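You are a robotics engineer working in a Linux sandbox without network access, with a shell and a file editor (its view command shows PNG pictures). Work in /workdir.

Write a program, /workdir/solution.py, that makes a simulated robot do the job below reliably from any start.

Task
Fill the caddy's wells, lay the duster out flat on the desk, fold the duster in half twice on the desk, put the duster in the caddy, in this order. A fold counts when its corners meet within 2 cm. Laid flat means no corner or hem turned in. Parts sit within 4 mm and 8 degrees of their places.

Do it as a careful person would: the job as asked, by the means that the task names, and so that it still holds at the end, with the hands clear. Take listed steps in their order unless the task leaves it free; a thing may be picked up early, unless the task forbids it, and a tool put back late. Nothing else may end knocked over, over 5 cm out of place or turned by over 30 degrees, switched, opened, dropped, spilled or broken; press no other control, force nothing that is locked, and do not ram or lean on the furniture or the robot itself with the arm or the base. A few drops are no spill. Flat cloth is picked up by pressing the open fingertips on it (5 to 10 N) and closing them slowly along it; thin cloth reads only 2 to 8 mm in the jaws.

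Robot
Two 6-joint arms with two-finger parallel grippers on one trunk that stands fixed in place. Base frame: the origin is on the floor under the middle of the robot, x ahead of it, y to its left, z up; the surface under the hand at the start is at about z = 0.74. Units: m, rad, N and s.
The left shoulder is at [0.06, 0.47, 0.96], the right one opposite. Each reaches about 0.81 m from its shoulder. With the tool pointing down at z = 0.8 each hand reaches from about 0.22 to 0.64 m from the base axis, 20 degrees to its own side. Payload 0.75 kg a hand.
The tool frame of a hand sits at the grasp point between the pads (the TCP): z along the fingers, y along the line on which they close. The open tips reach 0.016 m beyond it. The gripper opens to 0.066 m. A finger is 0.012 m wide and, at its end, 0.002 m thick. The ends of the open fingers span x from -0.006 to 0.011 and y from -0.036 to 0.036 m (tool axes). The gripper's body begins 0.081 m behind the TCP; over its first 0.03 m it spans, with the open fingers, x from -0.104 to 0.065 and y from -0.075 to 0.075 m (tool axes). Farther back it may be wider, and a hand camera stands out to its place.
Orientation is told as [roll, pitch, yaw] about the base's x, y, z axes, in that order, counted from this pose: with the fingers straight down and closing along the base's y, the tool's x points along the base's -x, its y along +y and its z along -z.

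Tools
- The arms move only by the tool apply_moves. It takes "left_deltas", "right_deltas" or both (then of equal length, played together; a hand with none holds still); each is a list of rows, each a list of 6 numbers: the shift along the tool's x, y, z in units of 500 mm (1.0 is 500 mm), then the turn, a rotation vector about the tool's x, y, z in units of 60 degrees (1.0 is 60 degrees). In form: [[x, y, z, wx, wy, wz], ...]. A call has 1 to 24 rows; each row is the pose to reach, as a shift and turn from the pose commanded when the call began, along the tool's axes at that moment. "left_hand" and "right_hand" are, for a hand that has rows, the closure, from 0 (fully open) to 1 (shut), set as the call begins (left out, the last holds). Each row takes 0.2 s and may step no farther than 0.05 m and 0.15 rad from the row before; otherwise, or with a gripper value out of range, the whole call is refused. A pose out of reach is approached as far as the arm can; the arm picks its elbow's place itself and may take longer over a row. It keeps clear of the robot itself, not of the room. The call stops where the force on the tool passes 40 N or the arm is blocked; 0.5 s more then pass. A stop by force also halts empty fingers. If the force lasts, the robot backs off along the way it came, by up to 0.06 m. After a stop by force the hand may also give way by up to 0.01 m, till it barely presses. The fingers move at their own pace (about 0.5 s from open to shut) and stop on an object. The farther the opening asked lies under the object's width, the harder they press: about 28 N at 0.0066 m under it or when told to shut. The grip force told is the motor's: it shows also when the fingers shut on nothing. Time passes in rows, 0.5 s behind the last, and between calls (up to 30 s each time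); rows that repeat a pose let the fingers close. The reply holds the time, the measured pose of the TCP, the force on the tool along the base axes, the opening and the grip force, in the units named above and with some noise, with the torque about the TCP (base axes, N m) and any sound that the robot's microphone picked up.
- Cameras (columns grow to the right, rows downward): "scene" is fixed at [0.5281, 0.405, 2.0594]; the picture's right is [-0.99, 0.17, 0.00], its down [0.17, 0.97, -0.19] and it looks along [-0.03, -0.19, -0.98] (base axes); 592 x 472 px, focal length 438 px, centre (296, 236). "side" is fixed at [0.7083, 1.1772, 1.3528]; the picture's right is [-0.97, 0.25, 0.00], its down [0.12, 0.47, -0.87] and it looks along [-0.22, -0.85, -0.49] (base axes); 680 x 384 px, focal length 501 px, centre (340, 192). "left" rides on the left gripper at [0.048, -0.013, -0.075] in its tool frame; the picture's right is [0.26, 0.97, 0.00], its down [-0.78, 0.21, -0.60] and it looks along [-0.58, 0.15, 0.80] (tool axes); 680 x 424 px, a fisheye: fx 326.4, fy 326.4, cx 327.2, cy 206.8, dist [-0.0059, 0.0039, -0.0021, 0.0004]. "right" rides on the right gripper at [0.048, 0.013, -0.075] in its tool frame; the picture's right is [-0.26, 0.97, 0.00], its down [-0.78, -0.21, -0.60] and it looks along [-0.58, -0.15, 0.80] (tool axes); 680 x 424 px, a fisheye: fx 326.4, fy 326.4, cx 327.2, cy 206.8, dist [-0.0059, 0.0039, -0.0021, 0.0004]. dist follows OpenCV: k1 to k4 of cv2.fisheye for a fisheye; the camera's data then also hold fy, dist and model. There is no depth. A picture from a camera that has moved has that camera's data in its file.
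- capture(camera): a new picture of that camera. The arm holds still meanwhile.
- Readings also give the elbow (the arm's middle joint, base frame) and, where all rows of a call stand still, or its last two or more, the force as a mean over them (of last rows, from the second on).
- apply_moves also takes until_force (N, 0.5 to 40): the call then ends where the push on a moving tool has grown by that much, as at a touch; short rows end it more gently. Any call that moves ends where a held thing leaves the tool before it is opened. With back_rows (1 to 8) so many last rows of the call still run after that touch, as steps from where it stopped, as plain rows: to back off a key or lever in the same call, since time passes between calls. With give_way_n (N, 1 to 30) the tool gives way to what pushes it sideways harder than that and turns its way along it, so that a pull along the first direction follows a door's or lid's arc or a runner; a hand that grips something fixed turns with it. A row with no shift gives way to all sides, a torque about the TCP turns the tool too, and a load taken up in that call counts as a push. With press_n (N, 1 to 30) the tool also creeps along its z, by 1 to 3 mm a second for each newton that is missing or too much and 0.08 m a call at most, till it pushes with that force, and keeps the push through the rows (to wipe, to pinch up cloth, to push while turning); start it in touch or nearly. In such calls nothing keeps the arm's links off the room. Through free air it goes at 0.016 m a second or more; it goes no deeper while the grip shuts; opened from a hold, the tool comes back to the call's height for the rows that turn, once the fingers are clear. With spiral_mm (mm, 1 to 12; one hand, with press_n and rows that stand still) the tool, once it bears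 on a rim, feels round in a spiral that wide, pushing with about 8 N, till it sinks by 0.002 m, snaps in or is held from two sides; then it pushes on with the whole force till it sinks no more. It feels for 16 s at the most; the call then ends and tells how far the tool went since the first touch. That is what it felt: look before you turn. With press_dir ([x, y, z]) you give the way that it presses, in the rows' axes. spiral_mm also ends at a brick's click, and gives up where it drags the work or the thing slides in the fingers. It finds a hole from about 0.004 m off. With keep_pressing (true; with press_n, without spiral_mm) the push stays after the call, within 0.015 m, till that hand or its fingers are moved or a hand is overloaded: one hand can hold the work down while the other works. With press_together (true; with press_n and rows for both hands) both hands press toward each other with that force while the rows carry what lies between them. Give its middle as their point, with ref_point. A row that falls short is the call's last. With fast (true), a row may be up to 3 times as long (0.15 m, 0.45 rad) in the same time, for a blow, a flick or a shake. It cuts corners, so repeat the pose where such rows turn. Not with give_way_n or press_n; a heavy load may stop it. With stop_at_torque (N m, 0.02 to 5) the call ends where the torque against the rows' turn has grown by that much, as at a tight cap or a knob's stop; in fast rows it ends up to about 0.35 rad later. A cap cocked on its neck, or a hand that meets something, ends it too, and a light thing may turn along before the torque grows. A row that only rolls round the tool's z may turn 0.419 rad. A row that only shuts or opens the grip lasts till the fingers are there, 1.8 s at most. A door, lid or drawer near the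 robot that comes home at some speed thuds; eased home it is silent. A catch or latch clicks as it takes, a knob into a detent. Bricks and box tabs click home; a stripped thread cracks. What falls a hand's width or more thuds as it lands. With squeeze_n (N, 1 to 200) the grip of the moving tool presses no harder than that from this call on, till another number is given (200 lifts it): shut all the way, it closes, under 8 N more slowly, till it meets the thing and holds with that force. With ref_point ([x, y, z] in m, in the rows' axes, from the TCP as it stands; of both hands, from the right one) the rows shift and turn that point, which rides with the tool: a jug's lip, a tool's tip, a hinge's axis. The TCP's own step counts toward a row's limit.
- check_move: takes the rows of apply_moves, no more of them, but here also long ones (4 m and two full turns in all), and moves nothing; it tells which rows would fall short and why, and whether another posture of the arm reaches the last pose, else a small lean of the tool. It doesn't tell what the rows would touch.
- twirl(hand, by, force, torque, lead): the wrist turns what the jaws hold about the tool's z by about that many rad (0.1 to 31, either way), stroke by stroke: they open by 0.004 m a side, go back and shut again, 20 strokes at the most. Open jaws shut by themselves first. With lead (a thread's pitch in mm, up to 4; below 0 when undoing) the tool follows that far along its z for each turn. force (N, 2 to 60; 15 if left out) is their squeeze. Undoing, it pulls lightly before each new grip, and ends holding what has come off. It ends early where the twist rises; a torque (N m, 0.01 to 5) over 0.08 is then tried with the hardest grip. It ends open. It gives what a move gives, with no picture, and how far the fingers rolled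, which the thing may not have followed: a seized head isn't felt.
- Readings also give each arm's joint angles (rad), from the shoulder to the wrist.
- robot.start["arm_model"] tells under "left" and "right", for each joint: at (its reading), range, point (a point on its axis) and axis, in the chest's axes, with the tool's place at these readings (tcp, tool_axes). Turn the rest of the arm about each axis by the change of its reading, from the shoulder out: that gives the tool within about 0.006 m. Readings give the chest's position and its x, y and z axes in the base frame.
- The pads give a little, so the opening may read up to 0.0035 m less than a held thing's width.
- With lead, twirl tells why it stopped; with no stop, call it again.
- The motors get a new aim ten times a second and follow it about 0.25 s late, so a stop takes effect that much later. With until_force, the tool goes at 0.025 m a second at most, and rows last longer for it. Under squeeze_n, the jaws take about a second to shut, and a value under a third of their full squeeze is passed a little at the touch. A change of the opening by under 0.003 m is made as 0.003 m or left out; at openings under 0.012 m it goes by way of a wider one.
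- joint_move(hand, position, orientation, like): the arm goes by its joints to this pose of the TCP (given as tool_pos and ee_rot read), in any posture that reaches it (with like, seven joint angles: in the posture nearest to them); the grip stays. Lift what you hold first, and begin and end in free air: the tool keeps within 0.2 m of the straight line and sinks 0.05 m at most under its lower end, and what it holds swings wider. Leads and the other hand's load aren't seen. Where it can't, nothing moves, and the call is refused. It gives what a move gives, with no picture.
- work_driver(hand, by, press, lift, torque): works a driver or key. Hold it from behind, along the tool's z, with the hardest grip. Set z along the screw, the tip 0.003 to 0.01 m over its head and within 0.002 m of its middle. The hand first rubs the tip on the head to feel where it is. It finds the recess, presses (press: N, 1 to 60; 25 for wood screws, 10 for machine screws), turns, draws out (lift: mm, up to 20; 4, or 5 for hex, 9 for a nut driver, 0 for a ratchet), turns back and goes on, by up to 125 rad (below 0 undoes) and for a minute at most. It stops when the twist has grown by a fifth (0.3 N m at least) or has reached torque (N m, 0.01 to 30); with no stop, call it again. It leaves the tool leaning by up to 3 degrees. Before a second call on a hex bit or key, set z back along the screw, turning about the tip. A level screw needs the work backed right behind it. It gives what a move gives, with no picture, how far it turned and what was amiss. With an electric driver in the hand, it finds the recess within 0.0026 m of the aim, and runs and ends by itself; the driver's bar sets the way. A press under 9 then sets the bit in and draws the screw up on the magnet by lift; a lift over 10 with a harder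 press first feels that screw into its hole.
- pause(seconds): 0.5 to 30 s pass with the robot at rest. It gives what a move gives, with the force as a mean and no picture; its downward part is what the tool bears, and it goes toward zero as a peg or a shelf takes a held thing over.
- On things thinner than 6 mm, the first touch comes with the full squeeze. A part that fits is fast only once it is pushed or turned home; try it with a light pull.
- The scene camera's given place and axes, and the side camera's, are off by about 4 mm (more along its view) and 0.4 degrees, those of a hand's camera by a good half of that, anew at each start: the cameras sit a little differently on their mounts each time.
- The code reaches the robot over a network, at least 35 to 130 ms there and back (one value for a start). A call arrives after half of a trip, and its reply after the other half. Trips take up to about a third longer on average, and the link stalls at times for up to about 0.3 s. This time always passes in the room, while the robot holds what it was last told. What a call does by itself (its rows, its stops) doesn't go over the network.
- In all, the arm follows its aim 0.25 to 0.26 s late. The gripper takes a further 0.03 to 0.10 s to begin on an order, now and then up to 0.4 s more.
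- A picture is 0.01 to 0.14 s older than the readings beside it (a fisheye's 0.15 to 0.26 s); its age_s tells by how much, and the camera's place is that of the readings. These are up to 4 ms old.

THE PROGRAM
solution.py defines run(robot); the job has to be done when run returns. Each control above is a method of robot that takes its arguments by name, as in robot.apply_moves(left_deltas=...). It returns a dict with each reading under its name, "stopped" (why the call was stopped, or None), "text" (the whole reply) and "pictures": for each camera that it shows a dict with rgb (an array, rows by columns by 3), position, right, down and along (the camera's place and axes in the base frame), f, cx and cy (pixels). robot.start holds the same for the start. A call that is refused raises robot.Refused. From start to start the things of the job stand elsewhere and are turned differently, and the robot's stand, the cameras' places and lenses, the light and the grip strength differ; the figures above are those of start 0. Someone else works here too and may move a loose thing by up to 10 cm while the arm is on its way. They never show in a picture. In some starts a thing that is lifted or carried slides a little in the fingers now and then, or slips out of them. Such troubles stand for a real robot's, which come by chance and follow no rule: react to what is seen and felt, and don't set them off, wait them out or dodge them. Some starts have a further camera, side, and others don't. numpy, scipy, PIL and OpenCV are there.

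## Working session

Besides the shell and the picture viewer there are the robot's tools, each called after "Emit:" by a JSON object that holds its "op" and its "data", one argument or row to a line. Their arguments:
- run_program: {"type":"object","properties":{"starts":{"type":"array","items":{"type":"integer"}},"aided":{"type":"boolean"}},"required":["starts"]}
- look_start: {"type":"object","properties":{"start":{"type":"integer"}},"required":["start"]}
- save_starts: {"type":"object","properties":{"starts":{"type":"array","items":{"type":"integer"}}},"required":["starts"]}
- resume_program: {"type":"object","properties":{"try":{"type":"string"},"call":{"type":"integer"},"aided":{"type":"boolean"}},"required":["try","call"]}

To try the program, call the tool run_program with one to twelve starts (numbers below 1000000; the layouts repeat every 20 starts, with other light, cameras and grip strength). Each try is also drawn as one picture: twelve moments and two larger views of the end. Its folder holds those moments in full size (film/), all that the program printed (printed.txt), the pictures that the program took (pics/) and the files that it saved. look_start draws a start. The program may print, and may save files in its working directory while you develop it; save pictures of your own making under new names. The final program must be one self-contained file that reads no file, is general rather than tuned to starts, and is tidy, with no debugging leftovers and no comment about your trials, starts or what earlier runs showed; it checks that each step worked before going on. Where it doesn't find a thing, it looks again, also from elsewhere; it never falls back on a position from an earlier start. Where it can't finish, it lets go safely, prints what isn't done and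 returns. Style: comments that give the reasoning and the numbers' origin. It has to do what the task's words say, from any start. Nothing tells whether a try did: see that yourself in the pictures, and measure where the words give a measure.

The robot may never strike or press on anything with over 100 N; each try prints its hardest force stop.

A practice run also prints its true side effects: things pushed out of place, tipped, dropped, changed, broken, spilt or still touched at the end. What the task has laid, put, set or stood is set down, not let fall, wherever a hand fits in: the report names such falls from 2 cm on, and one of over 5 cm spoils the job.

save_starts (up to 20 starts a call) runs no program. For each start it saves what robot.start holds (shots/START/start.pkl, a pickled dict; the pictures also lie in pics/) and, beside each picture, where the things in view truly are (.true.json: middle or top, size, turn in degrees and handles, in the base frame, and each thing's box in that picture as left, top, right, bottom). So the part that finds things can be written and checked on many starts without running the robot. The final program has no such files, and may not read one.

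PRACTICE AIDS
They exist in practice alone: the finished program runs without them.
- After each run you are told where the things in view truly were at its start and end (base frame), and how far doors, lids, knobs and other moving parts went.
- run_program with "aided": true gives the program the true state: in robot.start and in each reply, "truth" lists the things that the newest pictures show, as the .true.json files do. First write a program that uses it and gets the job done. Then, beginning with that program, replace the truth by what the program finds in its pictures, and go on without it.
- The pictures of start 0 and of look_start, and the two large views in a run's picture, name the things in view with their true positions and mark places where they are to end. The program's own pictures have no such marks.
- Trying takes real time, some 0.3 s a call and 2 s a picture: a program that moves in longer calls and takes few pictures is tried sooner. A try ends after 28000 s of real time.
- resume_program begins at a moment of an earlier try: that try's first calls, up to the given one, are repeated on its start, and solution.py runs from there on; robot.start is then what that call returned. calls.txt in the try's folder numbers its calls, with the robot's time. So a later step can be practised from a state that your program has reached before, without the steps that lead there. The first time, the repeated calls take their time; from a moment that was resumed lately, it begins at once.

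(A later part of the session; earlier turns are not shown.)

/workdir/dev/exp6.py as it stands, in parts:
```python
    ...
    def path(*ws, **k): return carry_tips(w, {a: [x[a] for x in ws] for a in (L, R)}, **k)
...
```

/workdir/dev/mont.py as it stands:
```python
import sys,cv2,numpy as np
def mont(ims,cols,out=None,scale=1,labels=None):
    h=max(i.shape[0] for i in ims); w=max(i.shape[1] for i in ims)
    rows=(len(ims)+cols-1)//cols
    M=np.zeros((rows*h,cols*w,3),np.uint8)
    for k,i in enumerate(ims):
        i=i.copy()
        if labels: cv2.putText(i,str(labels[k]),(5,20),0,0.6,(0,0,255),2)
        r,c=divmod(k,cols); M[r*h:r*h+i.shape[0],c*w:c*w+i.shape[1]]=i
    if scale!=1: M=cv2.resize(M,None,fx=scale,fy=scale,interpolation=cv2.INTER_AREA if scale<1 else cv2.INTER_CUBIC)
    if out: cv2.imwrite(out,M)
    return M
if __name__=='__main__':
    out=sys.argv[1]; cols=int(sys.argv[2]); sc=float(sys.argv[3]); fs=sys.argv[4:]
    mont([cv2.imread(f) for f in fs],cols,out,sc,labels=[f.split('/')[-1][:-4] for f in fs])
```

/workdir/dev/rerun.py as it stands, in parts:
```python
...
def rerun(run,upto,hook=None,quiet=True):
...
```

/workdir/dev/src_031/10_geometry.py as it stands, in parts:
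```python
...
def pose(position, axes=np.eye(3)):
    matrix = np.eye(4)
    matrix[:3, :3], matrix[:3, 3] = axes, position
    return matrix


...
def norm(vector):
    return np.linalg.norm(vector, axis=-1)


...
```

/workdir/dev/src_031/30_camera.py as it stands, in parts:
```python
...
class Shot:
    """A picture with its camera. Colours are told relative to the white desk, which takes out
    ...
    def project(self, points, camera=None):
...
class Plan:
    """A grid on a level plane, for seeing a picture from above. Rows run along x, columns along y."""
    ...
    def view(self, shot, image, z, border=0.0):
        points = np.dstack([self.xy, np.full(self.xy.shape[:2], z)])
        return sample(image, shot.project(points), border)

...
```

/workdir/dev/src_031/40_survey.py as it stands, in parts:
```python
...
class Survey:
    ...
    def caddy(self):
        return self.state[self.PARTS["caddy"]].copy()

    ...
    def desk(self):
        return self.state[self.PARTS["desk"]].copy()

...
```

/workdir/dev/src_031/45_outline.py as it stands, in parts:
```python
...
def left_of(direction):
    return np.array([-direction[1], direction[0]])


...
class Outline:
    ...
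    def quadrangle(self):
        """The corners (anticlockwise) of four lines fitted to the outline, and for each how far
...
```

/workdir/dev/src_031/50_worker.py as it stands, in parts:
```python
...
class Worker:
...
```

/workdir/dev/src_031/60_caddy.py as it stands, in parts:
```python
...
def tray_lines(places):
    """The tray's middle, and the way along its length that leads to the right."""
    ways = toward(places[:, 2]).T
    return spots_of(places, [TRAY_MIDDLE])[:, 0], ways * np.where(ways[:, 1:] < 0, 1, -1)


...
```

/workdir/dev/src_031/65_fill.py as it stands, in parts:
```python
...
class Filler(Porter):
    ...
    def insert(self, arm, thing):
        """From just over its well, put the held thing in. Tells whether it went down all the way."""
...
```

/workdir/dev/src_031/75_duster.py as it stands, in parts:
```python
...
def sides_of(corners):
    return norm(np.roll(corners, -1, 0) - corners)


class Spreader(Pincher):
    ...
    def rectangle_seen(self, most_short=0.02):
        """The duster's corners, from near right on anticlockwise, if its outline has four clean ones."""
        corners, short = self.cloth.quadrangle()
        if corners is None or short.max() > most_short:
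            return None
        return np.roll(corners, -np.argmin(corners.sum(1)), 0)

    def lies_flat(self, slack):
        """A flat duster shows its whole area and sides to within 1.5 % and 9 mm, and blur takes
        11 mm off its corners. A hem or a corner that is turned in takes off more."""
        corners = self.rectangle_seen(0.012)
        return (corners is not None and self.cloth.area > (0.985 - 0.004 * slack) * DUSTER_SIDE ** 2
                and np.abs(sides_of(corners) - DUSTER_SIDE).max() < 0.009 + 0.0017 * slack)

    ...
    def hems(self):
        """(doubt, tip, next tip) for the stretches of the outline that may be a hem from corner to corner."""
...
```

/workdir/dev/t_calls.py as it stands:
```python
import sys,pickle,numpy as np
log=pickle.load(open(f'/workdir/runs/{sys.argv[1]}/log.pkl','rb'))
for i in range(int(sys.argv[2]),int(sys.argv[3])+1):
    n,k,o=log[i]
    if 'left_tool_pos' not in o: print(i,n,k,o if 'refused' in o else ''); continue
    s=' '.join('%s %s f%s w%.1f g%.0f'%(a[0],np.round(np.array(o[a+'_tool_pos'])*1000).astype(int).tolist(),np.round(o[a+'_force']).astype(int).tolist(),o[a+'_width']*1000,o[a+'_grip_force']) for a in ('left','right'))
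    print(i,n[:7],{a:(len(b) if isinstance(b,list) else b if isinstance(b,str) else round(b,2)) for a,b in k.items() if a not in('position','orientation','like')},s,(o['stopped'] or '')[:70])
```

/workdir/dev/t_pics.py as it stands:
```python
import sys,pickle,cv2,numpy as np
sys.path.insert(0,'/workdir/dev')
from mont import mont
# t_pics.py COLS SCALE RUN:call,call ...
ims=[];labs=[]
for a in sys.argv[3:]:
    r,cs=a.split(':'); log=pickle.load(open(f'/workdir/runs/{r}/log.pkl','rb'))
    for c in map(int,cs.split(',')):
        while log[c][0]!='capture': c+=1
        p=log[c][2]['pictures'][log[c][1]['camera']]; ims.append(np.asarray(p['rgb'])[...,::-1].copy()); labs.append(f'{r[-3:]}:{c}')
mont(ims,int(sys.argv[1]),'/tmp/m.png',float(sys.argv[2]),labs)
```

```bash
cd /workdir && python3 dev/t_calls.py 031_start322 277 284; python3 dev/t_calls.py 031_start329 568 574;  python3 dev/t_calls.py 031_start329 596 603; python3 dev/t_calls.py 031_start320 477 484; sed -n '/^class Body/,$p' src/20_arms.py
```

```text
277 apply_m {'squeeze_n': 60, 'right_deltas': 3, 'right_hand': 1.0, 'left_deltas': 3, 'left_hand': 1.0} l [536, 169, 758] f[-9, 6, 11] w2.8 g33 r [386, -14, 763] f[4, 6, 11] w3.6 g33 
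278 apply_m {'left_deltas': 23, 'right_deltas': 23} l [250, 265, 1077] f[7, -10, 4] w2.6 g33 r [242, 0, 1079] f[8, 24, 7] w3.0 g33 
279 apply_m {'left_deltas': 19, 'right_deltas': 19} l [584, 256, 770] f[-18, 7, 3] w2.6 g32 r [576, -3, 774] f[-18, -13, 5] w2.8 g33 
280 apply_m {'left_deltas': 1, 'left_hand': 0.57, 'right_deltas': 1, 'right_hand': 0.56} l [586, 260, 768] f[-19, 7, 2] w28.6 g0 r [580, -5, 774] f[-12, -10, 3] w28.8 g0 
281 apply_m {'left_deltas': 9, 'right_deltas': 9} l [587, 260, 771] f[10, -3, 0] w28.6 g0 r [580, -6, 769] f[-14, -12, 2] w28.8 g0 stopped in row 2 (right hand): the force on the tool passed its limit 
282 apply_m {'left_deltas': 7} l [567, 268, 1012] f[-21, 8, -7] w28.6 g0 r [580, -6, 769] f[-11, -9, 2] w28.8 g0 
283 joint_m {'hand': 'left'} l [134, 236, 1081] f[3, -6, 5] w28.6 g0 r [580, -6, 770] f[-10, -8, 0] w28.8 g0 
284 apply_m {'right_deltas': 7} l [134, 236, 1080] f[3, -8, 5] w28.6 g0 r [565, -20, 1022] f[-16, -15, -6] w28.8 g0 
568 apply_m {'left_deltas': 5} l [594, 280, 824] f[1, -1, 4] w38.8 g0 r [322, 97, 812] f[1, 2, 4] w38.8 g0 
569 capture {'camera': 'left'} 
570 apply_m {'right_deltas': 3, 'left_deltas': 3} l [592, 272, 777] f[0, 0, 3] w38.8 g0 r [334, 138, 782] f[-9, -21, 3] w38.8 g0 
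571 apply_m {'right_deltas': 2, 'left_deltas': 2} l [593, 271, 776] f[-18, 7, 2] w38.8 g0 r [332, 141, 781] f[-9, -22, 2] w38.8 g0 
572 apply_m {'right_deltas': 5, 'left_deltas': 5} l [595, 270, 759] f[-1, 0, 2] w38.8 g0 r [331, 141, 764] f[-5, -10, 1] w38.8 g0 stopped in row 5 (right hand): the force on the tool passed its limit 
573 apply_m {'right_deltas': 4, 'left_deltas': 4} l [596, 270, 759] f[-3, 1, 1] w38.8 g0 r [334, 146, 771] f[-8, -19, 3] w38.8 g0 
574 apply_m {'right_deltas': 2, 'left_deltas': 2} l [598, 269, 759] f[-2, 0, 8] w38.8 g0 r [334, 146, 764] f[-9, -19, 5] w38.8 g0 
596 apply_m {'right_deltas': 2, 'left_deltas': 2} l [345, 230, 761] f[-1, 0, 10] w39.1 g0 r [326, 5, 763] f[-9, -14, 6] w39.5 g0 
597 apply_m {'right_deltas': 2, 'left_deltas': 2} l [345, 230, 761] f[0, 2, 11] w39.5 g0 r [326, 5, 762] f[-10, -15, 16] w39.9 g1 
598 apply_m {'right_deltas': 2, 'left_deltas': 2} l [345, 230, 761] f[-2, 2, 11] w39.5 g0 r [327, 5, 763] f[-5, -9, 7] w39.5 g1 
599 apply_m {'right_deltas': 2, 'left_deltas': 2} l [345, 230, 761] f[-2, 2, 11] w39.5 g0 r [327, 5, 762] f[-7, -12, 13] w39.5 g1 
600 apply_m {'squeeze_n': 60, 'right_deltas': 3, 'right_hand': 1.0, 'left_deltas': 3, 'left_hand': 1.0} l [347, 228, 762] f[1, 0, 13] w6.1 g33 r [329, 8, 763] f[-5, -6, 13] w4.9 g33 
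601 apply_m {'left_deltas': 22, 'right_deltas': 22} l [244, 247, 1076] f[-4, -2, -5] w4.6 g33 r [241, 3, 1075] f[2, 14, 4] w2.7 g33 stopped in row 22 (right hand): the force on the tool passed its limit
602 apply_m {'left_deltas': 24, 'right_deltas': 24} l [409, 245, 820] f[1, -5, 5] w4.6 g33 r [400, 6, 827] f[15, 24, -3] w2.7 g33 
603 apply_m {'left_deltas': 4, 'right_deltas': 4} l [389, 244, 776] f[2, -5, 5] w4.6 g33 r [378, 5, 778] f[5, 11, 6] w2.7 g33 
477 apply_m {'right_deltas': 2, 'left_deltas': 2} l [333, 205, 759] f[-1, 2, 18] w39.5 g1 r [338, 0, 759] f[1, 2, 6] w39.5 g1 
478 apply_m {'right_deltas': 2, 'left_deltas': 2} l [333, 206, 759] f[6, -6, 5] w39.1 g0 r [338, 1, 759] f[-2, -1, 13] w39.5 g2 
479 apply_m {'right_deltas': 2, 'left_deltas': 2} l [333, 206, 759] f[-1, 2, 16] w39.1 g0 r [338, 0, 759] f[-1, -1, 9] w39.5 g1 
480 apply_m {'right_deltas': 2, 'left_deltas': 2} l [332, 206, 759] f[4, -4, 6] w38.8 g0 r [338, 1, 759] f[-2, -2, 12] w39.5 g1 
481 apply_m {'squeeze_n': 60, 'right_deltas': 3, 'right_hand': 1.0, 'left_deltas': 3, 'left_hand': 1.0} l [333, 207, 760] f[0, -2, 6] w10.3 g33 r [341, 1, 760] f[-1, -1, 9] w3.4 g33 
482 apply_m {'left_deltas': 22, 'right_deltas': 22} l [411, 227, 1056] f[-11, 0, -6] w9.1 g32 r [391, 13, 1070] f[-5, -2, -3] w3.0 g33 stopped in row 16 (right hand): the force on the tool passed its limit
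483 apply_m {'left_deltas': 24, 'right_deltas': 24} l [399, 240, 775] f[7, 8, 4] w9.1 g33 r [395, 23, 790] f[8, 6, -1] w2.7 g33 
484 apply_m {'left_deltas': 1, 'right_deltas': 1} l [398, 240, 774] f[7, 8, 5] w9.1 g33 r [394, 23, 789] f[8, 7, -2] w2.7 g33 
class Body:
    """Moves the arms to true poses."""

    def __init__(self, robot):
        self.robot = robot
        self.left, self.right = Arm("left"), Arm("right")
        self.arms = (self.left, self.right)
        for arm in self.arms:
            arm.note(robot.start)
            arm.aim, arm.aim_joints = arm.read, arm.joints

    def note(self, reply):
        """Take in the readings. Tells why the call was stopped or fell short, if it did."""
        for arm in self.arms:
            arm.note(reply)
        return reply["stopped"] or ("out of reach" if "hand out of reach" in reply["text"] else None)

    def swing(self, arm, target):
        """Go by the joints, through free air. This also makes the commanded pose known anew."""
        commanded, arm.aim_joints = arm.aim_joints, arm.joints
        joints = arm.commands([target], dead=-1)[0]
        aim = arm.forward(joints)
        angles = Rotation.from_matrix(aim[:3, :3] @ DOWN_AXES).as_euler("xyz")
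        try:
            stopped = self.note(self.robot.joint_move(
                hand=arm.name, position=aim[:3, 3].tolist(), orientation=angles.tolist(),
                like=np.insert(joints * arm.signs, 2, 0.0).tolist()))
        except self.robot.Refused:
            arm.aim_joints = commanded
            return self.follow({arm: arm.arc(arm.pose, target)})
        arm.aim, arm.aim_joints = (arm.read, arm.joints) if stopped else (aim, joints)
        return stopped

    def follow(self, paths, openings=None, rest=0, free=False, **options):
        """Lead the hands through true poses, one a row (None: stay). Tells why it was stopped."""
        length = max(map(len, paths.values())) + rest
        stopped = self.play({arm: arm.commands(path + [None] * (length - len(path)))
                             for arm, path in paths.items()}, openings, **options)
        if free and not stopped:
            for arm in paths:
                arm.learn()
        return stopped

    def press(self, depths):
        """Lower the commands of hands that rest on something, so that they bear on it harder."""
        aims = {arm: arm.solve(shifted(arm.aim, -UP * depth)) for arm, depth in depths.items()}
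        return self.play({arm: [arm.aim_joints if aim is None else aim] * 2
                          for arm, aim in aims.items()})

    def play(self, commands, openings=None, **options):
        """Send rows of joint commands."""
        joints = {arm: [arm.aim_joints] + rows for arm, rows in commands.items()}
        rows = {arm: [] for arm in commands}
        for k in range(max(map(len, commands.values()))):
            # A row may step 0.05 m and 0.15 rad; longer steps are split, for both hands alike.
            for parts in itertools.count(1):
                pieces = {arm: np.linspace(q[k], q[k + 1], parts + 1) for arm, q in joints.items()}
                steps = [gap(arm.forward(a), arm.forward(b))
                         for arm, piece in pieces.items() for a, b in zip(piece, piece[1:])]
                if np.all(np.array(steps) < [0.048, 0.145]):
                    break
            for arm, piece in pieces.items():
                rows[arm] += list(piece[1:])
        for first in range(0, len(rows[arm]), 24):
            call, aims = dict(options), {}
            for arm in commands:
                aims[arm] = [arm.forward(q) for q in rows[arm][first:first + 24]]
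                steps = [inverse(arm.aim) @ aim for aim in aims[arm]]
                call[arm.name + "_deltas"] = [
                    np.r_[s[:3, 3] / 0.5, turn_vector(s[:3, :3]) / (np.pi / 3)].tolist()
                    for s in steps]
                if first == 0 and openings and arm in openings:
                    call[arm.name + "_hand"] = float(np.clip(1 - openings[arm] / FULL_OPENING, 0, 1))
            stopped = self.note(self.robot.apply_moves(**call))
            for arm in commands:
                if stopped:                 # the robot then commands the pose that it reads
                    arm.aim, arm.aim_joints = arm.read, arm.joints
                else:
                    arm.aim, arm.aim_joints = aims[arm][-1], rows[arm][first:first + 24][-1]
            if stopped:
                return stopped
        return None

    def go(self, targets, step=0.03, **options):
        """Move the hands in straight lines, arriving together."""
        count = max(len(line(arm.pose, target, step)) for arm, target in targets.items())
        return self.follow({arm: line(arm.pose, target, count=count)
                            for arm, target in targets.items()}, **options)

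    def settle(self, targets, within=0.001, tries=3, **options):
        """Move in free air, and correct the move until the hands are there."""
        for _ in range(tries):
            stopped = self.go(targets, rest=1, free=True, **options)
            misses = [gap(arm.pose, target) for arm, target in targets.items()]
            if stopped or all(d < within and a < 0.006 + 4 * within for d, a in misses):
                break
        return stopped

    def sink(self, arm, target, by=0.012):
        """Come down to a pose from above. Each joint then turns the same way as the last time, and
        as it will farther down, so that its friction is the same and what learn() took up holds."""
        above = shifted(target, UP * by)
        return self.go({arm: above}) or self.follow({arm: line(above, target, by / 3)}, rest=1, free=True)

    def grip(self, openings, rows=1, **options):
        return self.follow({arm: [None] * rows for arm in openings}, openings, **options)
```

```bash
cd /workdir && cat > dev/t_stow2.py <<'E'
import sys,glob,pickle,re,os,numpy as np,cv2
sys.path.insert(0,'/workdir/dev'); from sol import *; from mont import mont
np.set_printoptions(precision=0,suppress=True,linewidth=200)
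ims=[];labs=[]
for run in sorted(sum((glob.glob('/workdir/runs/%s*'%a) for a in sys.argv[1:]),[])):
    lines=open(run+'/printed.txt').read().splitlines(); log=None
    for j,l in enumerate(lines):
        if 'STOW True' not in l: continue
        log=log or pickle.load(open(run+'/log.pkl','rb')); end=int(l.split()[0]); beg=int([x for x in lines[:j] if ' F2 ' in x][-1].split()[0])
        T={};seq=[]
        for i,(n,k,o) in enumerate(log):
            for t in o.get('truth',[]): T[t['name']+('_top' if 'top' in t else '')]=t
            if n=='capture' and k['camera']=='scene' and i>=beg-2: seq.append((i,dict(T)))
        after=next(s for s in seq if s[0]>beg+5); c=after[1]['caddy']; cp=np.array([*c['centre'][:2],np.radians(c['yaw'])]); (tray,),(way,)=tray_lines(cp[None])
        k0=np.array(seq[0][1]['duster']['own_corners']); order=np.argsort(k0[:,2]); m0=np.array(seq[0][1]['duster']['centre'][:2]); A=np.array([left_of(way),way]).T
        out=[os.path.basename(run)[-3:]]
        for i,t in (seq[0],after):
            k=np.array(t['duster']['own_corners'])[order]; out.append('max %d'%(1000*norm(k[:,None,:2]-k[:,:2]).max())); out.append(' '.join('(%d,%d,%d)'%(*((p[:2]-k[:,:2].mean(0))@A*1000),p[2]*1000-740) for p in k)); 
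        k=np.array(seq[-1][1]['duster']['own_corners']); out.append('end %d'%(1000*norm(k[:,None,:2]-k[:,:2]).max()))
        k=np.array(after[1]['duster']['own_corners']); c0=seq[0][1]['caddy']
        print(*out,'pile0',(m0-tray)@A*1000,'corner',(k[:,:2].mean(0)-tray)@A*1000,'cad',(np.array(c['centre'][:2])-c0['centre'][:2])*1000, re.findall(r'SV [\d. ]+',l))
        p=log[after[0]][2]['pictures']['scene']; sh=Shot(p,None); sh.pose=pose(p['position'],np.array([p['right'],p['down'],p['along']]).T)
        g=np.mgrid[.16:-.16:200j,.16:-.16:200j]; pts=np.r_['-1,3,0',tray[0]+g[0]*way[0]+g[1]*left_of(way)[0],tray[1]+g[0]*way[1]+g[1]*left_of(way)[1],0*g[0]+.76]; uv=sh.project(pts).astype(np.float32)
        ims.append(cv2.remap(np.asarray(p['rgb'])[...,::-1].copy(),uv[...,0],uv[...,1],cv2.INTER_CUBIC)); labs.append(out[0])
mont(ims,7,'/tmp/m.png',1,labs)
E
python3 dev/t_stow2.py 030 031
```

```text
300 max 18 (5,4,3) (6,-4,7) (-5,-8,15) (-6,8,28) max 20 (6,3,8) (6,0,13) (-7,-10,20) (-5,5,33) end 15 pile0 [  -1. -272.] corner [ 69. -84.] cad [0. 0.] []
300 max 23 (7,1,3) (5,-6,9) (0,-3,15) (-12,8,24) max 17 (6,3,8) (5,-1,15) (-3,-9,17) (-8,6,28) end 15 pile0 [   2. -267.] corner [ 83. -80.] cad [0. 0.] []
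302 max 14 (5,0,3) (-5,-4,5) (-2,-2,17) (2,6,23) max 16 (7,1,8) (-4,-3,13) (-5,-5,21) (2,8,28) end 15 pile0 [  -2. -272.] corner [ 55. -90.] cad [0. 0.] []
302 max 19 (0,4,5) (0,-9,13) (5,-3,24) (-6,8,25) max 23 (0,-2,12) (0,-9,18) (3,0,29) (-2,12,29) end 15 pile0 [   5. -264.] corner [ 77. -79.] cad [0. 0.] []
302 max 15 (3,-1,3) (0,-3,11) (-2,-5,16) (-1,10,37) max 16 (6,1,8) (3,-2,18) (-2,-6,22) (-7,8,42) end 15 pile0 [  -1. -270.] corner [ 70. -78.] cad [0. 1.] []
303 max 24 (10,5,5) (-2,2,8) (-8,-9,11) (1,1,26) max 29 (14,13,9) (-12,5,13) (-3,-6,16) (1,-12,25) end 178 pile0 [  -1. -267.] corner [ 58. -34.] cad [0. 0.] []
305 max 15 (6,-1,3) (6,-1,9) (-7,-5,20) (-4,8,22) max 40 (6,24,8) (1,-8,18) (-6,-13,25) (-1,-1,40) end 26 pile0 [  -2. -269.] corner [ 69. -47.] cad [0. 0.] []
305 max 26 (4,10,3) (1,6,8) (0,-15,12) (-5,-1,19) max 46 (-7,27,8) (9,3,14) (-5,-19,16) (3,-11,25) end 26 pile0 [  -0. -261.] corner [ 47. -50.] cad [0. 0.] []
305 max 24 (3,9,3) (-2,-14,8) (4,6,8) (-6,0,23) max 27 (1,10,8) (-2,-16,14) (3,8,13) (-2,-2,28) end 26 pile0 [   3. -261.] corner [ 70. -72.] cad [0. 0.] []
306 max 28 (10,9,3) (9,6,12) (-4,-13,16) (-15,-2,24) max 33 (7,14,8) (5,8,14) (-3,-16,18) (-9,-6,29) end 19 pile0 [   6. -258.] corner [ 63. -67.] cad [0. 0.] []
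306 max 20 (3,1,3) (-2,-2,10) (-6,-7,15) (5,9,29) max 18 (6,4,8) (-1,-1,15) (-7,-7,20) (1,4,34) end 19 pile0 [   6. -270.] corner [ 70. -82.] cad [0. 0.] []
306 max 17 (0,-1,3) (-6,-4,8) (1,-4,14) (4,9,20) max 19 (0,0,8) (-5,-5,13) (0,-6,19) (6,10,25) end 19 pile0 [   4. -263.] corner [ 77. -78.] cad [0. 0.] []
307 max 24 (6,0,3) (3,-4,6) (-8,-9,14) (0,13,32) max 29 (8,0,8) (4,-4,12) (-9,-11,19) (-2,16,38) end 24 pile0 [   0. -270.] corner [ 53. -81.] cad [0. 0.] []
307 max 24 (11,3,3) (1,-4,9) (-10,-7,14) (-2,8,20) max 25 (12,2,8) (3,-1,15) (-10,-5,19) (-4,4,25) end 24 pile0 [  -3. -271.] corner [ 64. -84.] cad [0. 0.] []
308 max 41 (11,-7,8) (8,-9,13) (-25,11,13) (5,5,38) max 37 (8,-4,10) (5,-5,15) (-23,-2,19) (10,12,38) end 15 pile0 [  -1. -266.] corner [ 64. -74.] cad [0. 0.] []
313 max 14 (5,-2,3) (1,-1,9) (-3,-5,16) (-2,9,22) max 16 (5,1,8) (0,0,13) (-4,-8,21) (-1,7,27) end 37 pile0 [  -3. -268.] corner [ 68. -78.] cad [0. 0.] []
315 max 19 (4,-3,3) (-2,-7,9) (-4,0,15) (2,11,25) max 24 (2,-4,8) (-2,-6,14) (-4,-6,20) (4,16,31) end 143 pile0 [  -1. -264.] corner [ 72. -81.] cad [0. 0.] []
315 max 21 (6,-4,3) (2,-6,12) (-13,0,14) (4,11,20) max 19 (7,-3,8) (1,-7,16) (-10,-1,20) (1,11,26) end 143 pile0 [   0. -268.] corner [ 68. -76.] cad [0. 0.] []
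317 max 24 (8,7,3) (4,5,9) (-4,-13,10) (-8,0,29) max 29 (0,17,8) (0,1,26) (6,-9,31) (-6,-10,46) end 22 pile0 [   5. -262.] corner [ 64. -51.] cad [0. 0.] []
317 max 15 (3,1,3) (0,-3,9) (-1,-6,15) (-2,8,23) max 17 (2,2,8) (0,-1,14) (-1,-9,20) (0,8,27) end 22 pile0 [   6. -269.] corner [ 84. -73.] cad [0. 0.] []
317 max 21 (8,9,3) (-8,-1,8) (0,-6,14) (1,-1,23) max 21 (10,8,8) (-8,-2,14) (-3,-8,20) (1,1,29) end 22 pile0 [  -3. -262.] corner [ 50. -76.] cad [0. 0.] []
319 max 17 (7,3,3) (3,0,7) (-6,-7,15) (-3,3,33) max 24 (10,10,8) (0,-3,8) (-5,-8,17) (-4,1,37) end 128 pile0 [   1. -269.] corner [ 64. -60.] cad [0. 0.] []
321 max 21 (10,-4,3) (-1,-5,10) (-7,-2,14) (-1,13,26) max 19 (5,-1,8) (-3,-5,15) (-4,-5,20) (2,12,31) end 19 pile0 [  -0. -272.] corner [-75. -84.] cad [0. 0.] []
322 max 21 (-4,1,3) (12,-8,9) (-5,-1,12) (-2,7,19) max 41 (-1,-11,8) (9,-17,17) (-3,7,36) (-4,21,43) end 41 pile0 [   0. -274.] corner [-94. -68.] cad [0. 0.] []
329 max 24 (-4,0,3) (9,-7,9) (-1,-5,19) (-4,12,25) max 36 (-1,-6,8) (10,-8,14) (-1,-8,22) (-8,22,27) end 36 pile0 [   3. -275.] corner [-84. -79.] cad [0. 0.] []
330 max 28 (-2,-3,4) (9,-11,9) (-3,2,11) (-4,12,21) max 31 (-1,-5,9) (7,-13,14) (0,3,17) (-5,15,26) end 32 pile0 [   2. -276.] corner [-77. -72.] cad [0. 0.] []
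332 max 28 (-2,-1,3) (12,-10,9) (-4,0,9) (-5,11,22) max 32 (0,-4,8) (11,-10,15) (-4,-2,15) (-5,17,35) end 33 pile0 [   2. -280.] corner [-92. -78.] cad [0. 0.] []
334 max 30 (0,-1,3) (10,-10,10) (-2,-2,11) (-7,13,21) max 41 (1,-7,8) (10,-12,16) (-2,-4,18) (-9,23,26) end 41 pile0 [   1. -274.] corner [-84. -72.] cad [0. 0.] []
338 max 22 (-6,0,3) (12,-5,13) (0,-1,21) (-5,7,25) max 22 (-7,1,8) (11,-4,15) (2,-5,21) (-7,8,29) end 23 pile0 [  -2. -265.] corner [-75. -93.] cad [0. 0.] []
```

View /tmp/m.png

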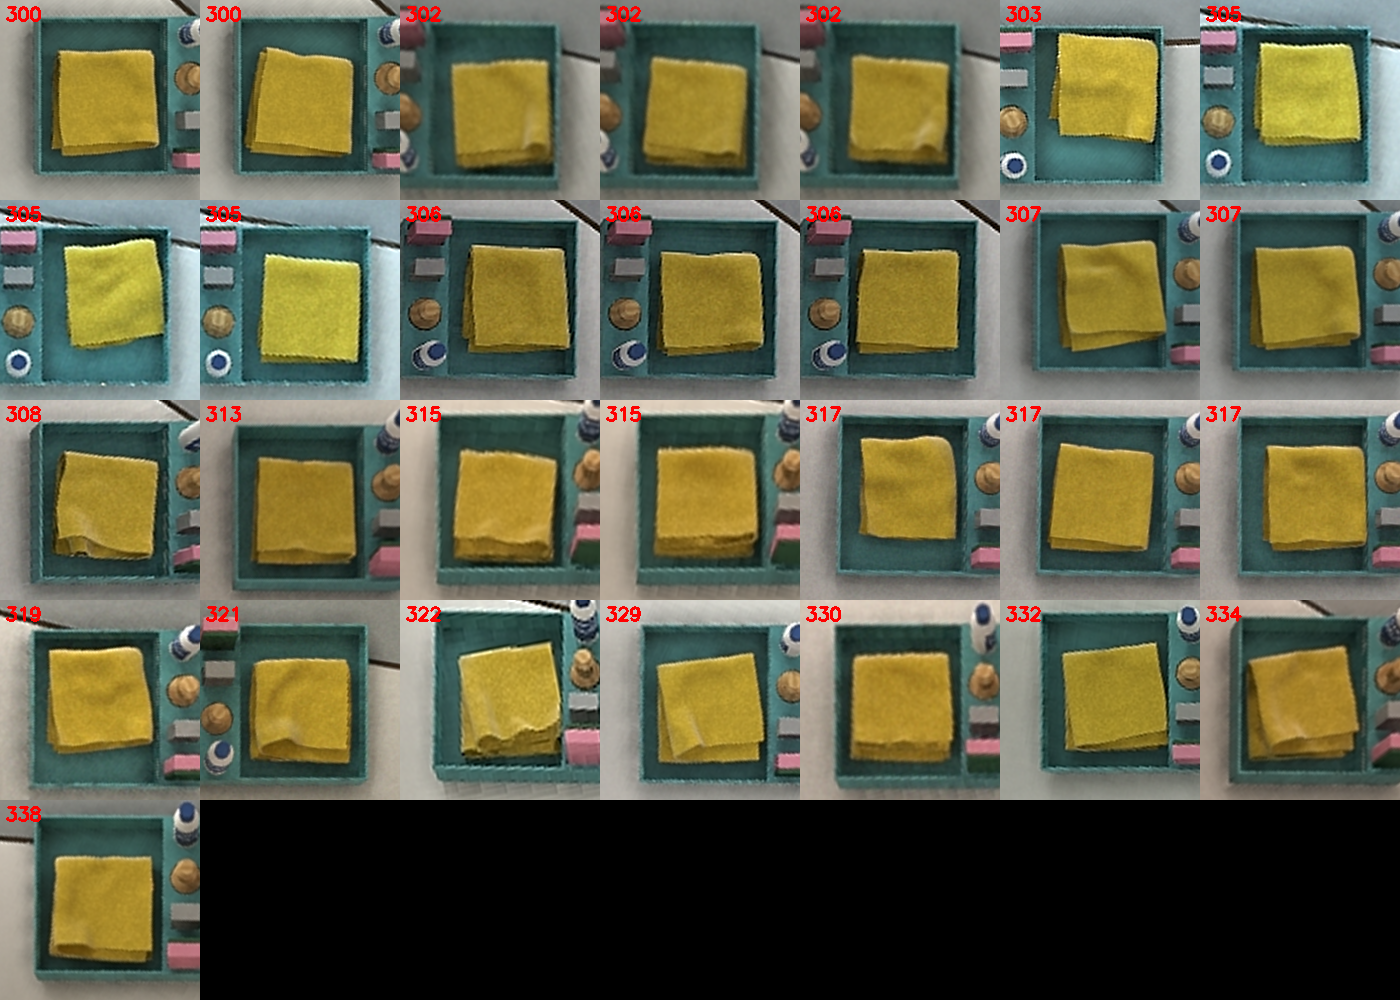

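```bash
cd /workdir && python3 - <<'E'
import re,glob,numpy as np
P=lambda s:[list(map(int,m.split(','))) for m in re.findall(r'\((-?\d+,-?\d+)\)',s)]
for r in ('029','030'):
    F=np.array([np.ravel(P(l)[:2]) for f in glob.glob(f'runs/{r}*/printed.txt') for l in open(f) if ' F1 ok' in l and 'slide' not in l and 'MISS' not in l]); print(r,len(F),F.mean(0).round(1),F.std(0).round(1))
rows=[]
for f in sorted(glob.glob('runs/031*/printed.txt')):
    L=open(f).read().splitlines()
    for j,l in enumerate(L):
        if ' F2 ' in l and 'VAR' in l:
            k=np.array(P(l)[:4]); v=l.split('VAR')[1].split(); rows.append((v[2],v[0],v[1],((k[2]+k[3]-k[0]-k[1])/2).round().tolist(),(k[3]-k[2]).tolist(),f[-15:-12],re.findall(r'P(\d+)',L[j+1]),re.findall(r'max (\d+)',l)[0]))
for r in sorted(rows):
    if r[0]=='0.026': print(*r)
import pickle; pickle.dump(rows,open('/tmp/rows.pkl','wb'))
E
grep -n "0.009\|0.004 \*" dev/src_030/78_fold.py | head; python3 dev/t_pics.py 4 .55 031_start324:501,506,724,729 031_start332:1085,1090 031_start334:636,641 031_start330:1034,1039 031_start321:448,453
```

```text
029 4 [ 5.8 -1.2  3.8 -7.8] [ 4.8  5.9  2.9 10.1]
030 30 [ 4.  -4.8 -5.8 -8.3] [5.1 4.7 6.  4.7]
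0.026 0.02 0.3 [-10.0, 10.0] [0, 13] 334 ['1296', '1301'] 27
0.026 0.02 0.3 [-6.0, 6.0] [-3, 9] 338 ['1019', '1024'] 23
0.026 0.02 0.3 [-5.0, 8.0] [-1, 14] 338 ['849', '854'] 24
0.026 0.02 0.3 [-4.0, 4.0] [-2, 16] 329 ['1205', '1210'] 20
0.026 0.02 0.3 [1.0, -6.0] [13, 8] 329 ['1042', '1047'] 14
0.026 0.02 0.7 [-11.0, 15.0] [1, 11] 330 ['750', '755'] 29
0.026 0.02 0.7 [-10.0, 24.0] [6, 1] 334 ['636', '641'] 35
0.026 0.02 0.7 [-5.0, 14.0] [1, 4] 330 ['1205', '1210'] 23
0.026 0.04 0.3 [-12.0, 8.0] [6, 2] 320 ['998', '1003'] 23
0.026 0.04 0.3 [-6.0, 7.0] [5, 8] 322 ['1066', '1071'] 20
0.026 0.04 0.3 [-6.0, 8.0] [2, 10] 337 ['1060', '1065'] 21
0.026 0.04 0.3 [0.0, 5.0] [6, 11] 324 ['724', '729'] 14
0.026 0.04 0.7 [-9.0, 12.0] [1, 8] 332 ['1085', '1090'] 26
0.026 0.04 0.7 [-6.0, 10.0] [5, 10] 321 ['448', '453'] 23
0.026 0.04 0.7 [-5.0, 8.0] [-7, 12] 334 ['838', '843'] 23
0.026 0.04 0.7 [-1.0, 4.0] [3, 10] 324 ['1318', '1323'] 16
0.026 0.06 0.3 [-11.0, 11.0] [1, 7] 320 ['342', '347'] 29
0.026 0.06 0.3 [-8.0, 8.0] [2, 18] 334 ['530', '535'] 23
0.026 0.06 0.3 [-6.0, 4.0] [2, 2] 330 ['1034', '1039'] 14
0.026 0.06 0.7 [-6.0, 8.0] [8, 8] 324 ['1071', '1076'] 20
0.026 0.06 0.7 [-2.0, 12.0] [0, 13] 334 ['313', '318'] 24
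59:            return {arm: [[*(corners[arm] + [out, -0.019 * arm.side - 0.009 * part]), height, -arm.side * np.pi / 2,
```

View /tmp/m.png

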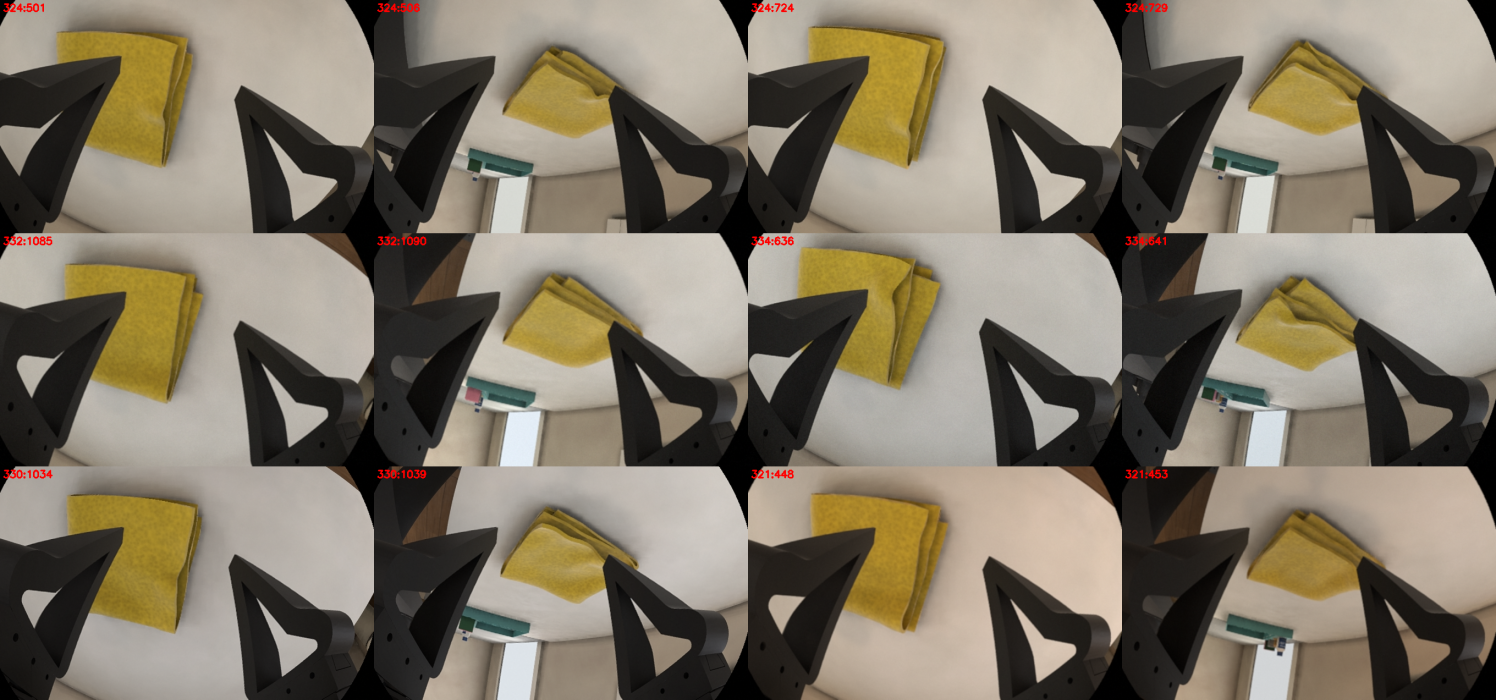

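```bash
cd /workdir && cat src/45_outline.py && cat > dev/t_why2.py <<'E'
import sys; sys.path.insert(0,'/workdir/dev')
from rerun import *; import cv2
from mont import mont
run=sys.argv[1]; upto=int(sys.argv[2]); out=[]
def hook(m,r):
    sm=m.Spreader.spread_more
    def spy(s):
        T=m.LOG.T['duster']; c=s.rectangle_seen(.05); info=dict(run=run,call=r.i,open=T['lies_open'],share=s.cloth.area/m.DUSTER_SIDE**2,flat=[s.lies_flat(k) for k in (0,4,7)],
            sides=None if c is None else m.sides_of(c),short=s.cloth.quadrangle()[1],c=c,hems=[(round(d,1),a.xy.round(2).tolist(),b.xy.round(2).tolist()) for d,a,b in s.hems()],pulled=len(s.pulled),slid=s.slid,
            tips=[(t.xy.round(2).tolist(),round(t.flaw,1)) for t in s.cloth.tips],K=np.array(T['own_corners']),near_x=s.near_x,flat_y=s.flat_y,caddy=s.survey.caddy.copy(),desk=s.survey.desk.copy(),off=[a.offsets.copy() for a in s.body.arms])
        sh=s._shot; pl=m.Plan((.15,-.2),(.8,.6),.003); info['im']=np.dstack([pl.view(sh,np.ascontiguousarray(s._rgb[...,k]).astype(np.float32),.743) for k in (2,1,0)]).astype(np.uint8)[::-1,::-1].copy(); info['cloth']=s.cloth.__dict__.copy(); info['cloth']['tips']=[t.__dict__ if hasattr(t,'__dict__') else tuple(t) for t in s.cloth.tips]; info['cloth']={k:v for k,v in info['cloth'].items() if k in('points','middle','area')}
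        out.append(info); sm(s)
    m.Spreader.spread_more=spy
    ov=m.Worker.overview
    def ov2(s):
        sh=ov(s); s._shot=sh; s._rgb=np.asarray(m.LOG.log[-1][2]['pictures']['scene']['rgb']); return sh
    m.Worker.overview=ov2
    m.time=type('T',(),dict(time=staticmethod(lambda:0)))
try: rerun(run,upto,hook)
finally: pickle.dump(out,open(f'/tmp/why_{run}.pkl','wb'))
print(run,len(out))
E
cd dev; (time python3 t_why2.py 031_start329 1150) 2>&1 | tail -5 & (python3 t_why2.py 031_start324 1020 2>&1 | tail -3); wait
```

```text
# ---------------------------------------------------------------------------------------------
# The duster's outline
# ---------------------------------------------------------------------------------------------
DUSTER_SIDE = 0.313                         # measured on the cloth lying flat
LAYER = 0.0045                              # how much each layer adds to a pile of it


def left_of(direction):
    return np.array([-direction[1], direction[0]])


def cloth_map(shot, plan, z):
    """Seen from above: 1 on cloth, -1 beside it, 0 where the picture doesn't tell.

    From above, nothing else has patches as yellow as 0.45, though the cloth's ridges may be as
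    pale as 0.33; a pixel that is half desk has about 0.24. A hand's flat view pales it to 0.26.
    """
    if shot.arm:
        cloth = np.clip((shot.yellow - 0.19) / 0.07, -1, 1)
    else:
        core = cv2.dilate((shot.yellow > 0.45).astype(np.uint8), disc(4))
        cloth = np.clip((shot.yellow * core - 0.24) / 0.1, -1, 1)
    return plan.view(shot, np.where(shot.hidden, 0, cloth).astype(np.float32), z)


class Tip:
    """A place where the outline juts out, as it does at a corner of the cloth."""

    def __init__(self, outline, index):
        self.index, self.xy = index, outline.points[index]
        near, far = (outline.points[(index + np.array([k, -k])) % len(outline.points)] - self.xy
                     for k in (12, 26))     # the outline has a point every 2 mm
        self.inward = unit(unit(near).sum(0))
        self.angle, wide = (np.arccos(unit(arms[0]) @ unit(arms[1])) for arms in (near, far))
        around = outline.inside & (norm(outline.plan.xy - self.xy) < 0.05)
        shade = outline.light[around]
        # A free corner is square, near its tip and farther in, and no pleat shades it.
        self.flaw = (abs(self.angle - np.pi / 2) + abs(wide - np.pi / 2)
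                     + (3 * shade.std() / shade.mean() if len(shade) > 20 else 1))


class Outline:
    """The duster as the scene camera shows it."""

    def __init__(self, shot, z=DESK_Z + LAYER):
        self.shot, self.z = shot, z
        self.plan = Plan((0.1, -0.75), (1.0, 0.95), 0.002)
        mask = (cloth_map(shot, self.plan, z) > 0).astype(np.uint8)
        mask = cv2.morphologyEx(mask, cv2.MORPH_CLOSE, disc(3))     # over gleams on its ridges
        patches = blobs(mask, 0.005 / self.plan.cell ** 2)
        self.found = bool(patches)
        if not patches:
            return
        mask = patches[0].astype(np.uint8)
        border = max(cv2.findContours(mask, cv2.RETR_EXTERNAL, cv2.CHAIN_APPROX_NONE)[0], key=len)
        self.inside = cv2.erode(mask, disc(3)) > 0
        self.light = self.plan.view(shot, shot.light, z)
        self.middle, self.area = self.plan.xy[mask > 0].mean(0), mask.sum() * self.plan.cell ** 2
        points = self.plan.place(border[:, 0])
        points = sum(np.roll(points, k, 0) for k in (-1, 0, 1)) / 3
        if cv2.contourArea(points.astype(np.float32), True) < 0:
            points = points[::-1]           # anticlockwise: the cloth lies to the left
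        points = np.vstack([points, points[:1]])
        way = np.r_[0, np.cumsum(norm(np.diff(points, axis=0)))]
        self.points = np.c_[tuple(np.interp(np.arange(0, way[-1], 0.002), way, c) for c in points.T)]
        back, ahead = (unit(np.roll(self.points, k, 0) - self.points) for k in (10, -10))
        bend = np.pi - np.arctan2(ahead[:, 0] * back[:, 1] - ahead[:, 1] * back[:, 0],
                                  (ahead * back).sum(1)) % (2 * np.pi)
        most = np.max([np.roll(bend, k) for k in range(-10, 11)], axis=0)
        peaks = np.flatnonzero((bend == most) & (bend > 0.8))
        self.tips = [Tip(self, k) for k in peaks[np.diff(peaks, prepend=-99) > 10]]

    def bulge(self, a, b):
        """How far the outline from one tip on to another swerves outward and inward."""
        count = (b.index - a.index) % len(self.points)
        across = (np.roll(self.points, -a.index, 0)[:count + 1] - a.xy) @ left_of(unit(b.xy - a.xy))
        return -across.min(), across.max()

    def quadrangle(self):
        """The corners (anticlockwise) of four lines fitted to the outline, and for each how far
        the cloth falls short of it."""
        corners = cv2.boxPoints(cv2.minAreaRect(self.points.astype(np.float32)))
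        corners = corners[np.argsort([heading(corner - self.middle) for corner in corners])]
        for _ in range(2):
            lines = []
            for a, b in zip(corners, np.roll(corners, -1, 0)):
                along = (self.points - a) @ (b - a) / norm(b - a) ** 2
                across = (self.points - a) @ left_of(unit(b - a))
                side = self.points[(np.abs(along - 0.5) < 0.4) & (np.abs(across) < 0.035)]
                if len(side) < 15:
                    return None, None
                fit = cv2.fitLine(side.astype(np.float32), cv2.DIST_HUBER, 0.002, 0.01, 0.01).ravel()
                lines.append(np.r_[left_of(fit), left_of(fit) @ fit[2:]])
            corners = np.array([np.linalg.lstsq(pair[:, :2], pair[:, 2], rcond=None)[0]
                                for pair in np.stack([np.roll(lines, 1, 0), lines], 1)])
        return corners, norm(self.points[:, None] - corners).min(0)

    def drawn(self, plan):
        return cloth_map(self.shot, plan, self.z)


def shift_seen(shot, desk, drawn, z, place, guess, reach):
    """How far off a hand's picture shows the piece of a drawn outline around a place, or None if
    it shows nothing like it within reach of the guess."""
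    cells, spare = 35, int(reach / 0.001)
    here, there = (Plan(middle - half * 0.001, middle + (half + 0.5) * 0.001, 0.001)
                   for middle, half in ((place, cells), (place + guess, cells + spare)))
    pattern = np.float32(drawn(here) * disc(cells))
    seen = cloth_map(shot, there, z) * (desk_margin(desk, there.xy) > 0)    # wood is yellow too
    told = cv2.matchTemplate(np.abs(seen), np.abs(pattern), cv2.TM_CCORR)
    match = cv2.matchTemplate(seen, pattern, cv2.TM_CCORR) / np.maximum(told, 0.25 * pattern.size)
    shifts = there.xy[cells:-cells, cells:-cells] - place
    # Along a straight hem all shifts fit alike; the one nearest to the guess is taken.
    best = np.unravel_index((match - 0.024 * (norm(shifts - guess) / reach) ** 2).argmax(), match.shape)
    return shifts[best] if match[best] > 0.72 else None


031_start324 28
031_start329 46

real	0m38.112s
user	0m34.836s
sys	0m1.910s
```

```bash
cd /workdir/dev && for r in 320:1150 321:1130 322:1010 330:1150 332:1030 334:1240 337:1180 338:965; do echo "031_start${r%:*} ${r#*:}"; done | xargs -P2 -L1 python3 t_why2.py 2>&1 | tail -9; cat > t_why3.py <<'E'
import pickle,glob,numpy as np,cv2,sys
from mont import mont
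np.set_printoptions(precision=3,suppress=True,linewidth=200)
A=[i for f in sorted(glob.glob('/tmp/why_031*.pkl')) for i in pickle.load(open(f,'rb'))]
print(len(A))
for i in A:
    if i['open']>=.985: print(i['run'][-3:],i['call'],i['open'],'%.3f'%i['share'],i['flat'],None if i['sides'] is None else (i['sides']*1000).round().astype(int),(i['short']*1000).round().astype(int),'minx %.3f near %.3f'%(i['cloth']['points'][:,0].min(),i['near_x']),'mid',i['cloth']['middle'],'rot %.0f'%np.degrees(np.arctan2(*(i['c'][1]-i['c'][0])[::-1])) if i['c'] is not None else '',i['slid'])
E
python3 t_why3.py
```

```text
031_start321 28
031_start320 35
031_start322 30
031_start330 37
031_start332 37
031_start334 35
031_start337 29
031_start338 26
331
321 329 1.0 1.002 [False, False, False] [316 311 308 315] [ 7 12  2  6] minx 0.290 near 0.320 mid [0.448 0.127] rot 1 False
321 336 1.0 1.012 [False, False, False] [315 315 315 310] [ 6 12  4  7] minx 0.296 near 0.320 mid [0.455 0.126] rot -1 True
322 461 0.99 0.985 [np.False_, np.True_, np.True_] [311 315 306 305] [8 3 6 2] minx 0.318 near 0.320 mid [0.477 0.134] rot 2 False
324 232 1.0 1.001 [np.True_, np.True_, np.True_] [314 309 309 313] [8 3 3 5] minx 0.296 near 0.320 mid [0.453 0.125] rot 0 True
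324 423 1.0 1.016 [np.True_, np.True_, np.True_] [316 312 314 312] [4 4 1 7] minx 0.296 near 0.320 mid [0.458 0.125] rot 2 True
324 995 1.0 1.017 [np.True_, np.True_, np.True_] [317 312 314 314] [7 4 2 4] minx 0.296 near 0.320 mid [0.459 0.126] rot 3 True
329 257 1.0 0.991 [np.False_, np.True_, np.True_] [315 303 309 311] [5 4 1 3] minx 0.304 near 0.328 mid [0.481 0.144] rot -8 False
329 958 0.99 0.984 [np.False_, np.True_, np.True_] [310 306 304 315] [6 1 4 6] minx 0.314 near 0.328 mid [0.488 0.146] rot -8 False
329 1121 1.0 0.992 [np.False_, np.True_, np.True_] [312 315 312 301] [2 7 3 3] minx 0.322 near 0.328 mid [0.488 0.107] rot -6 True
330 232 0.99 0.984 [np.False_, np.True_, np.True_] [308 303 312 313] [6 1 3 8] minx 0.286 near 0.320 mid [0.447 0.114] rot 3 False
330 1120 1.0 0.984 [np.False_, np.True_, np.True_] [309 314 307 306] [4 7 6 3] minx 0.299 near 0.320 mid [0.468 0.131] rot 3 False
338 283 1.0 1.004 [np.True_, np.True_, np.True_] [314 315 311 309] [1 5 5 4] minx 0.248 near 0.320 mid [0.465 0.248] rot -38 True
338 461 0.99 0.987 [np.False_, np.True_, np.True_] [310 302 315 311] [ 5  3  2 10] minx 0.262 near 0.320 mid [0.462 0.185] rot 23 False
338 730 1.0 1.002 [np.True_, np.True_, np.True_] [314 311 309 313] [4 6 1 6] minx 0.278 near 0.320 mid [0.495 0.214] rot 42 True
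338 770 0.99 0.990 [np.False_, np.True_, np.True_] [310 301 309 317] [6 2 1 7] minx 0.300 near 0.320 mid [0.459 0.151] rot 4 False
```

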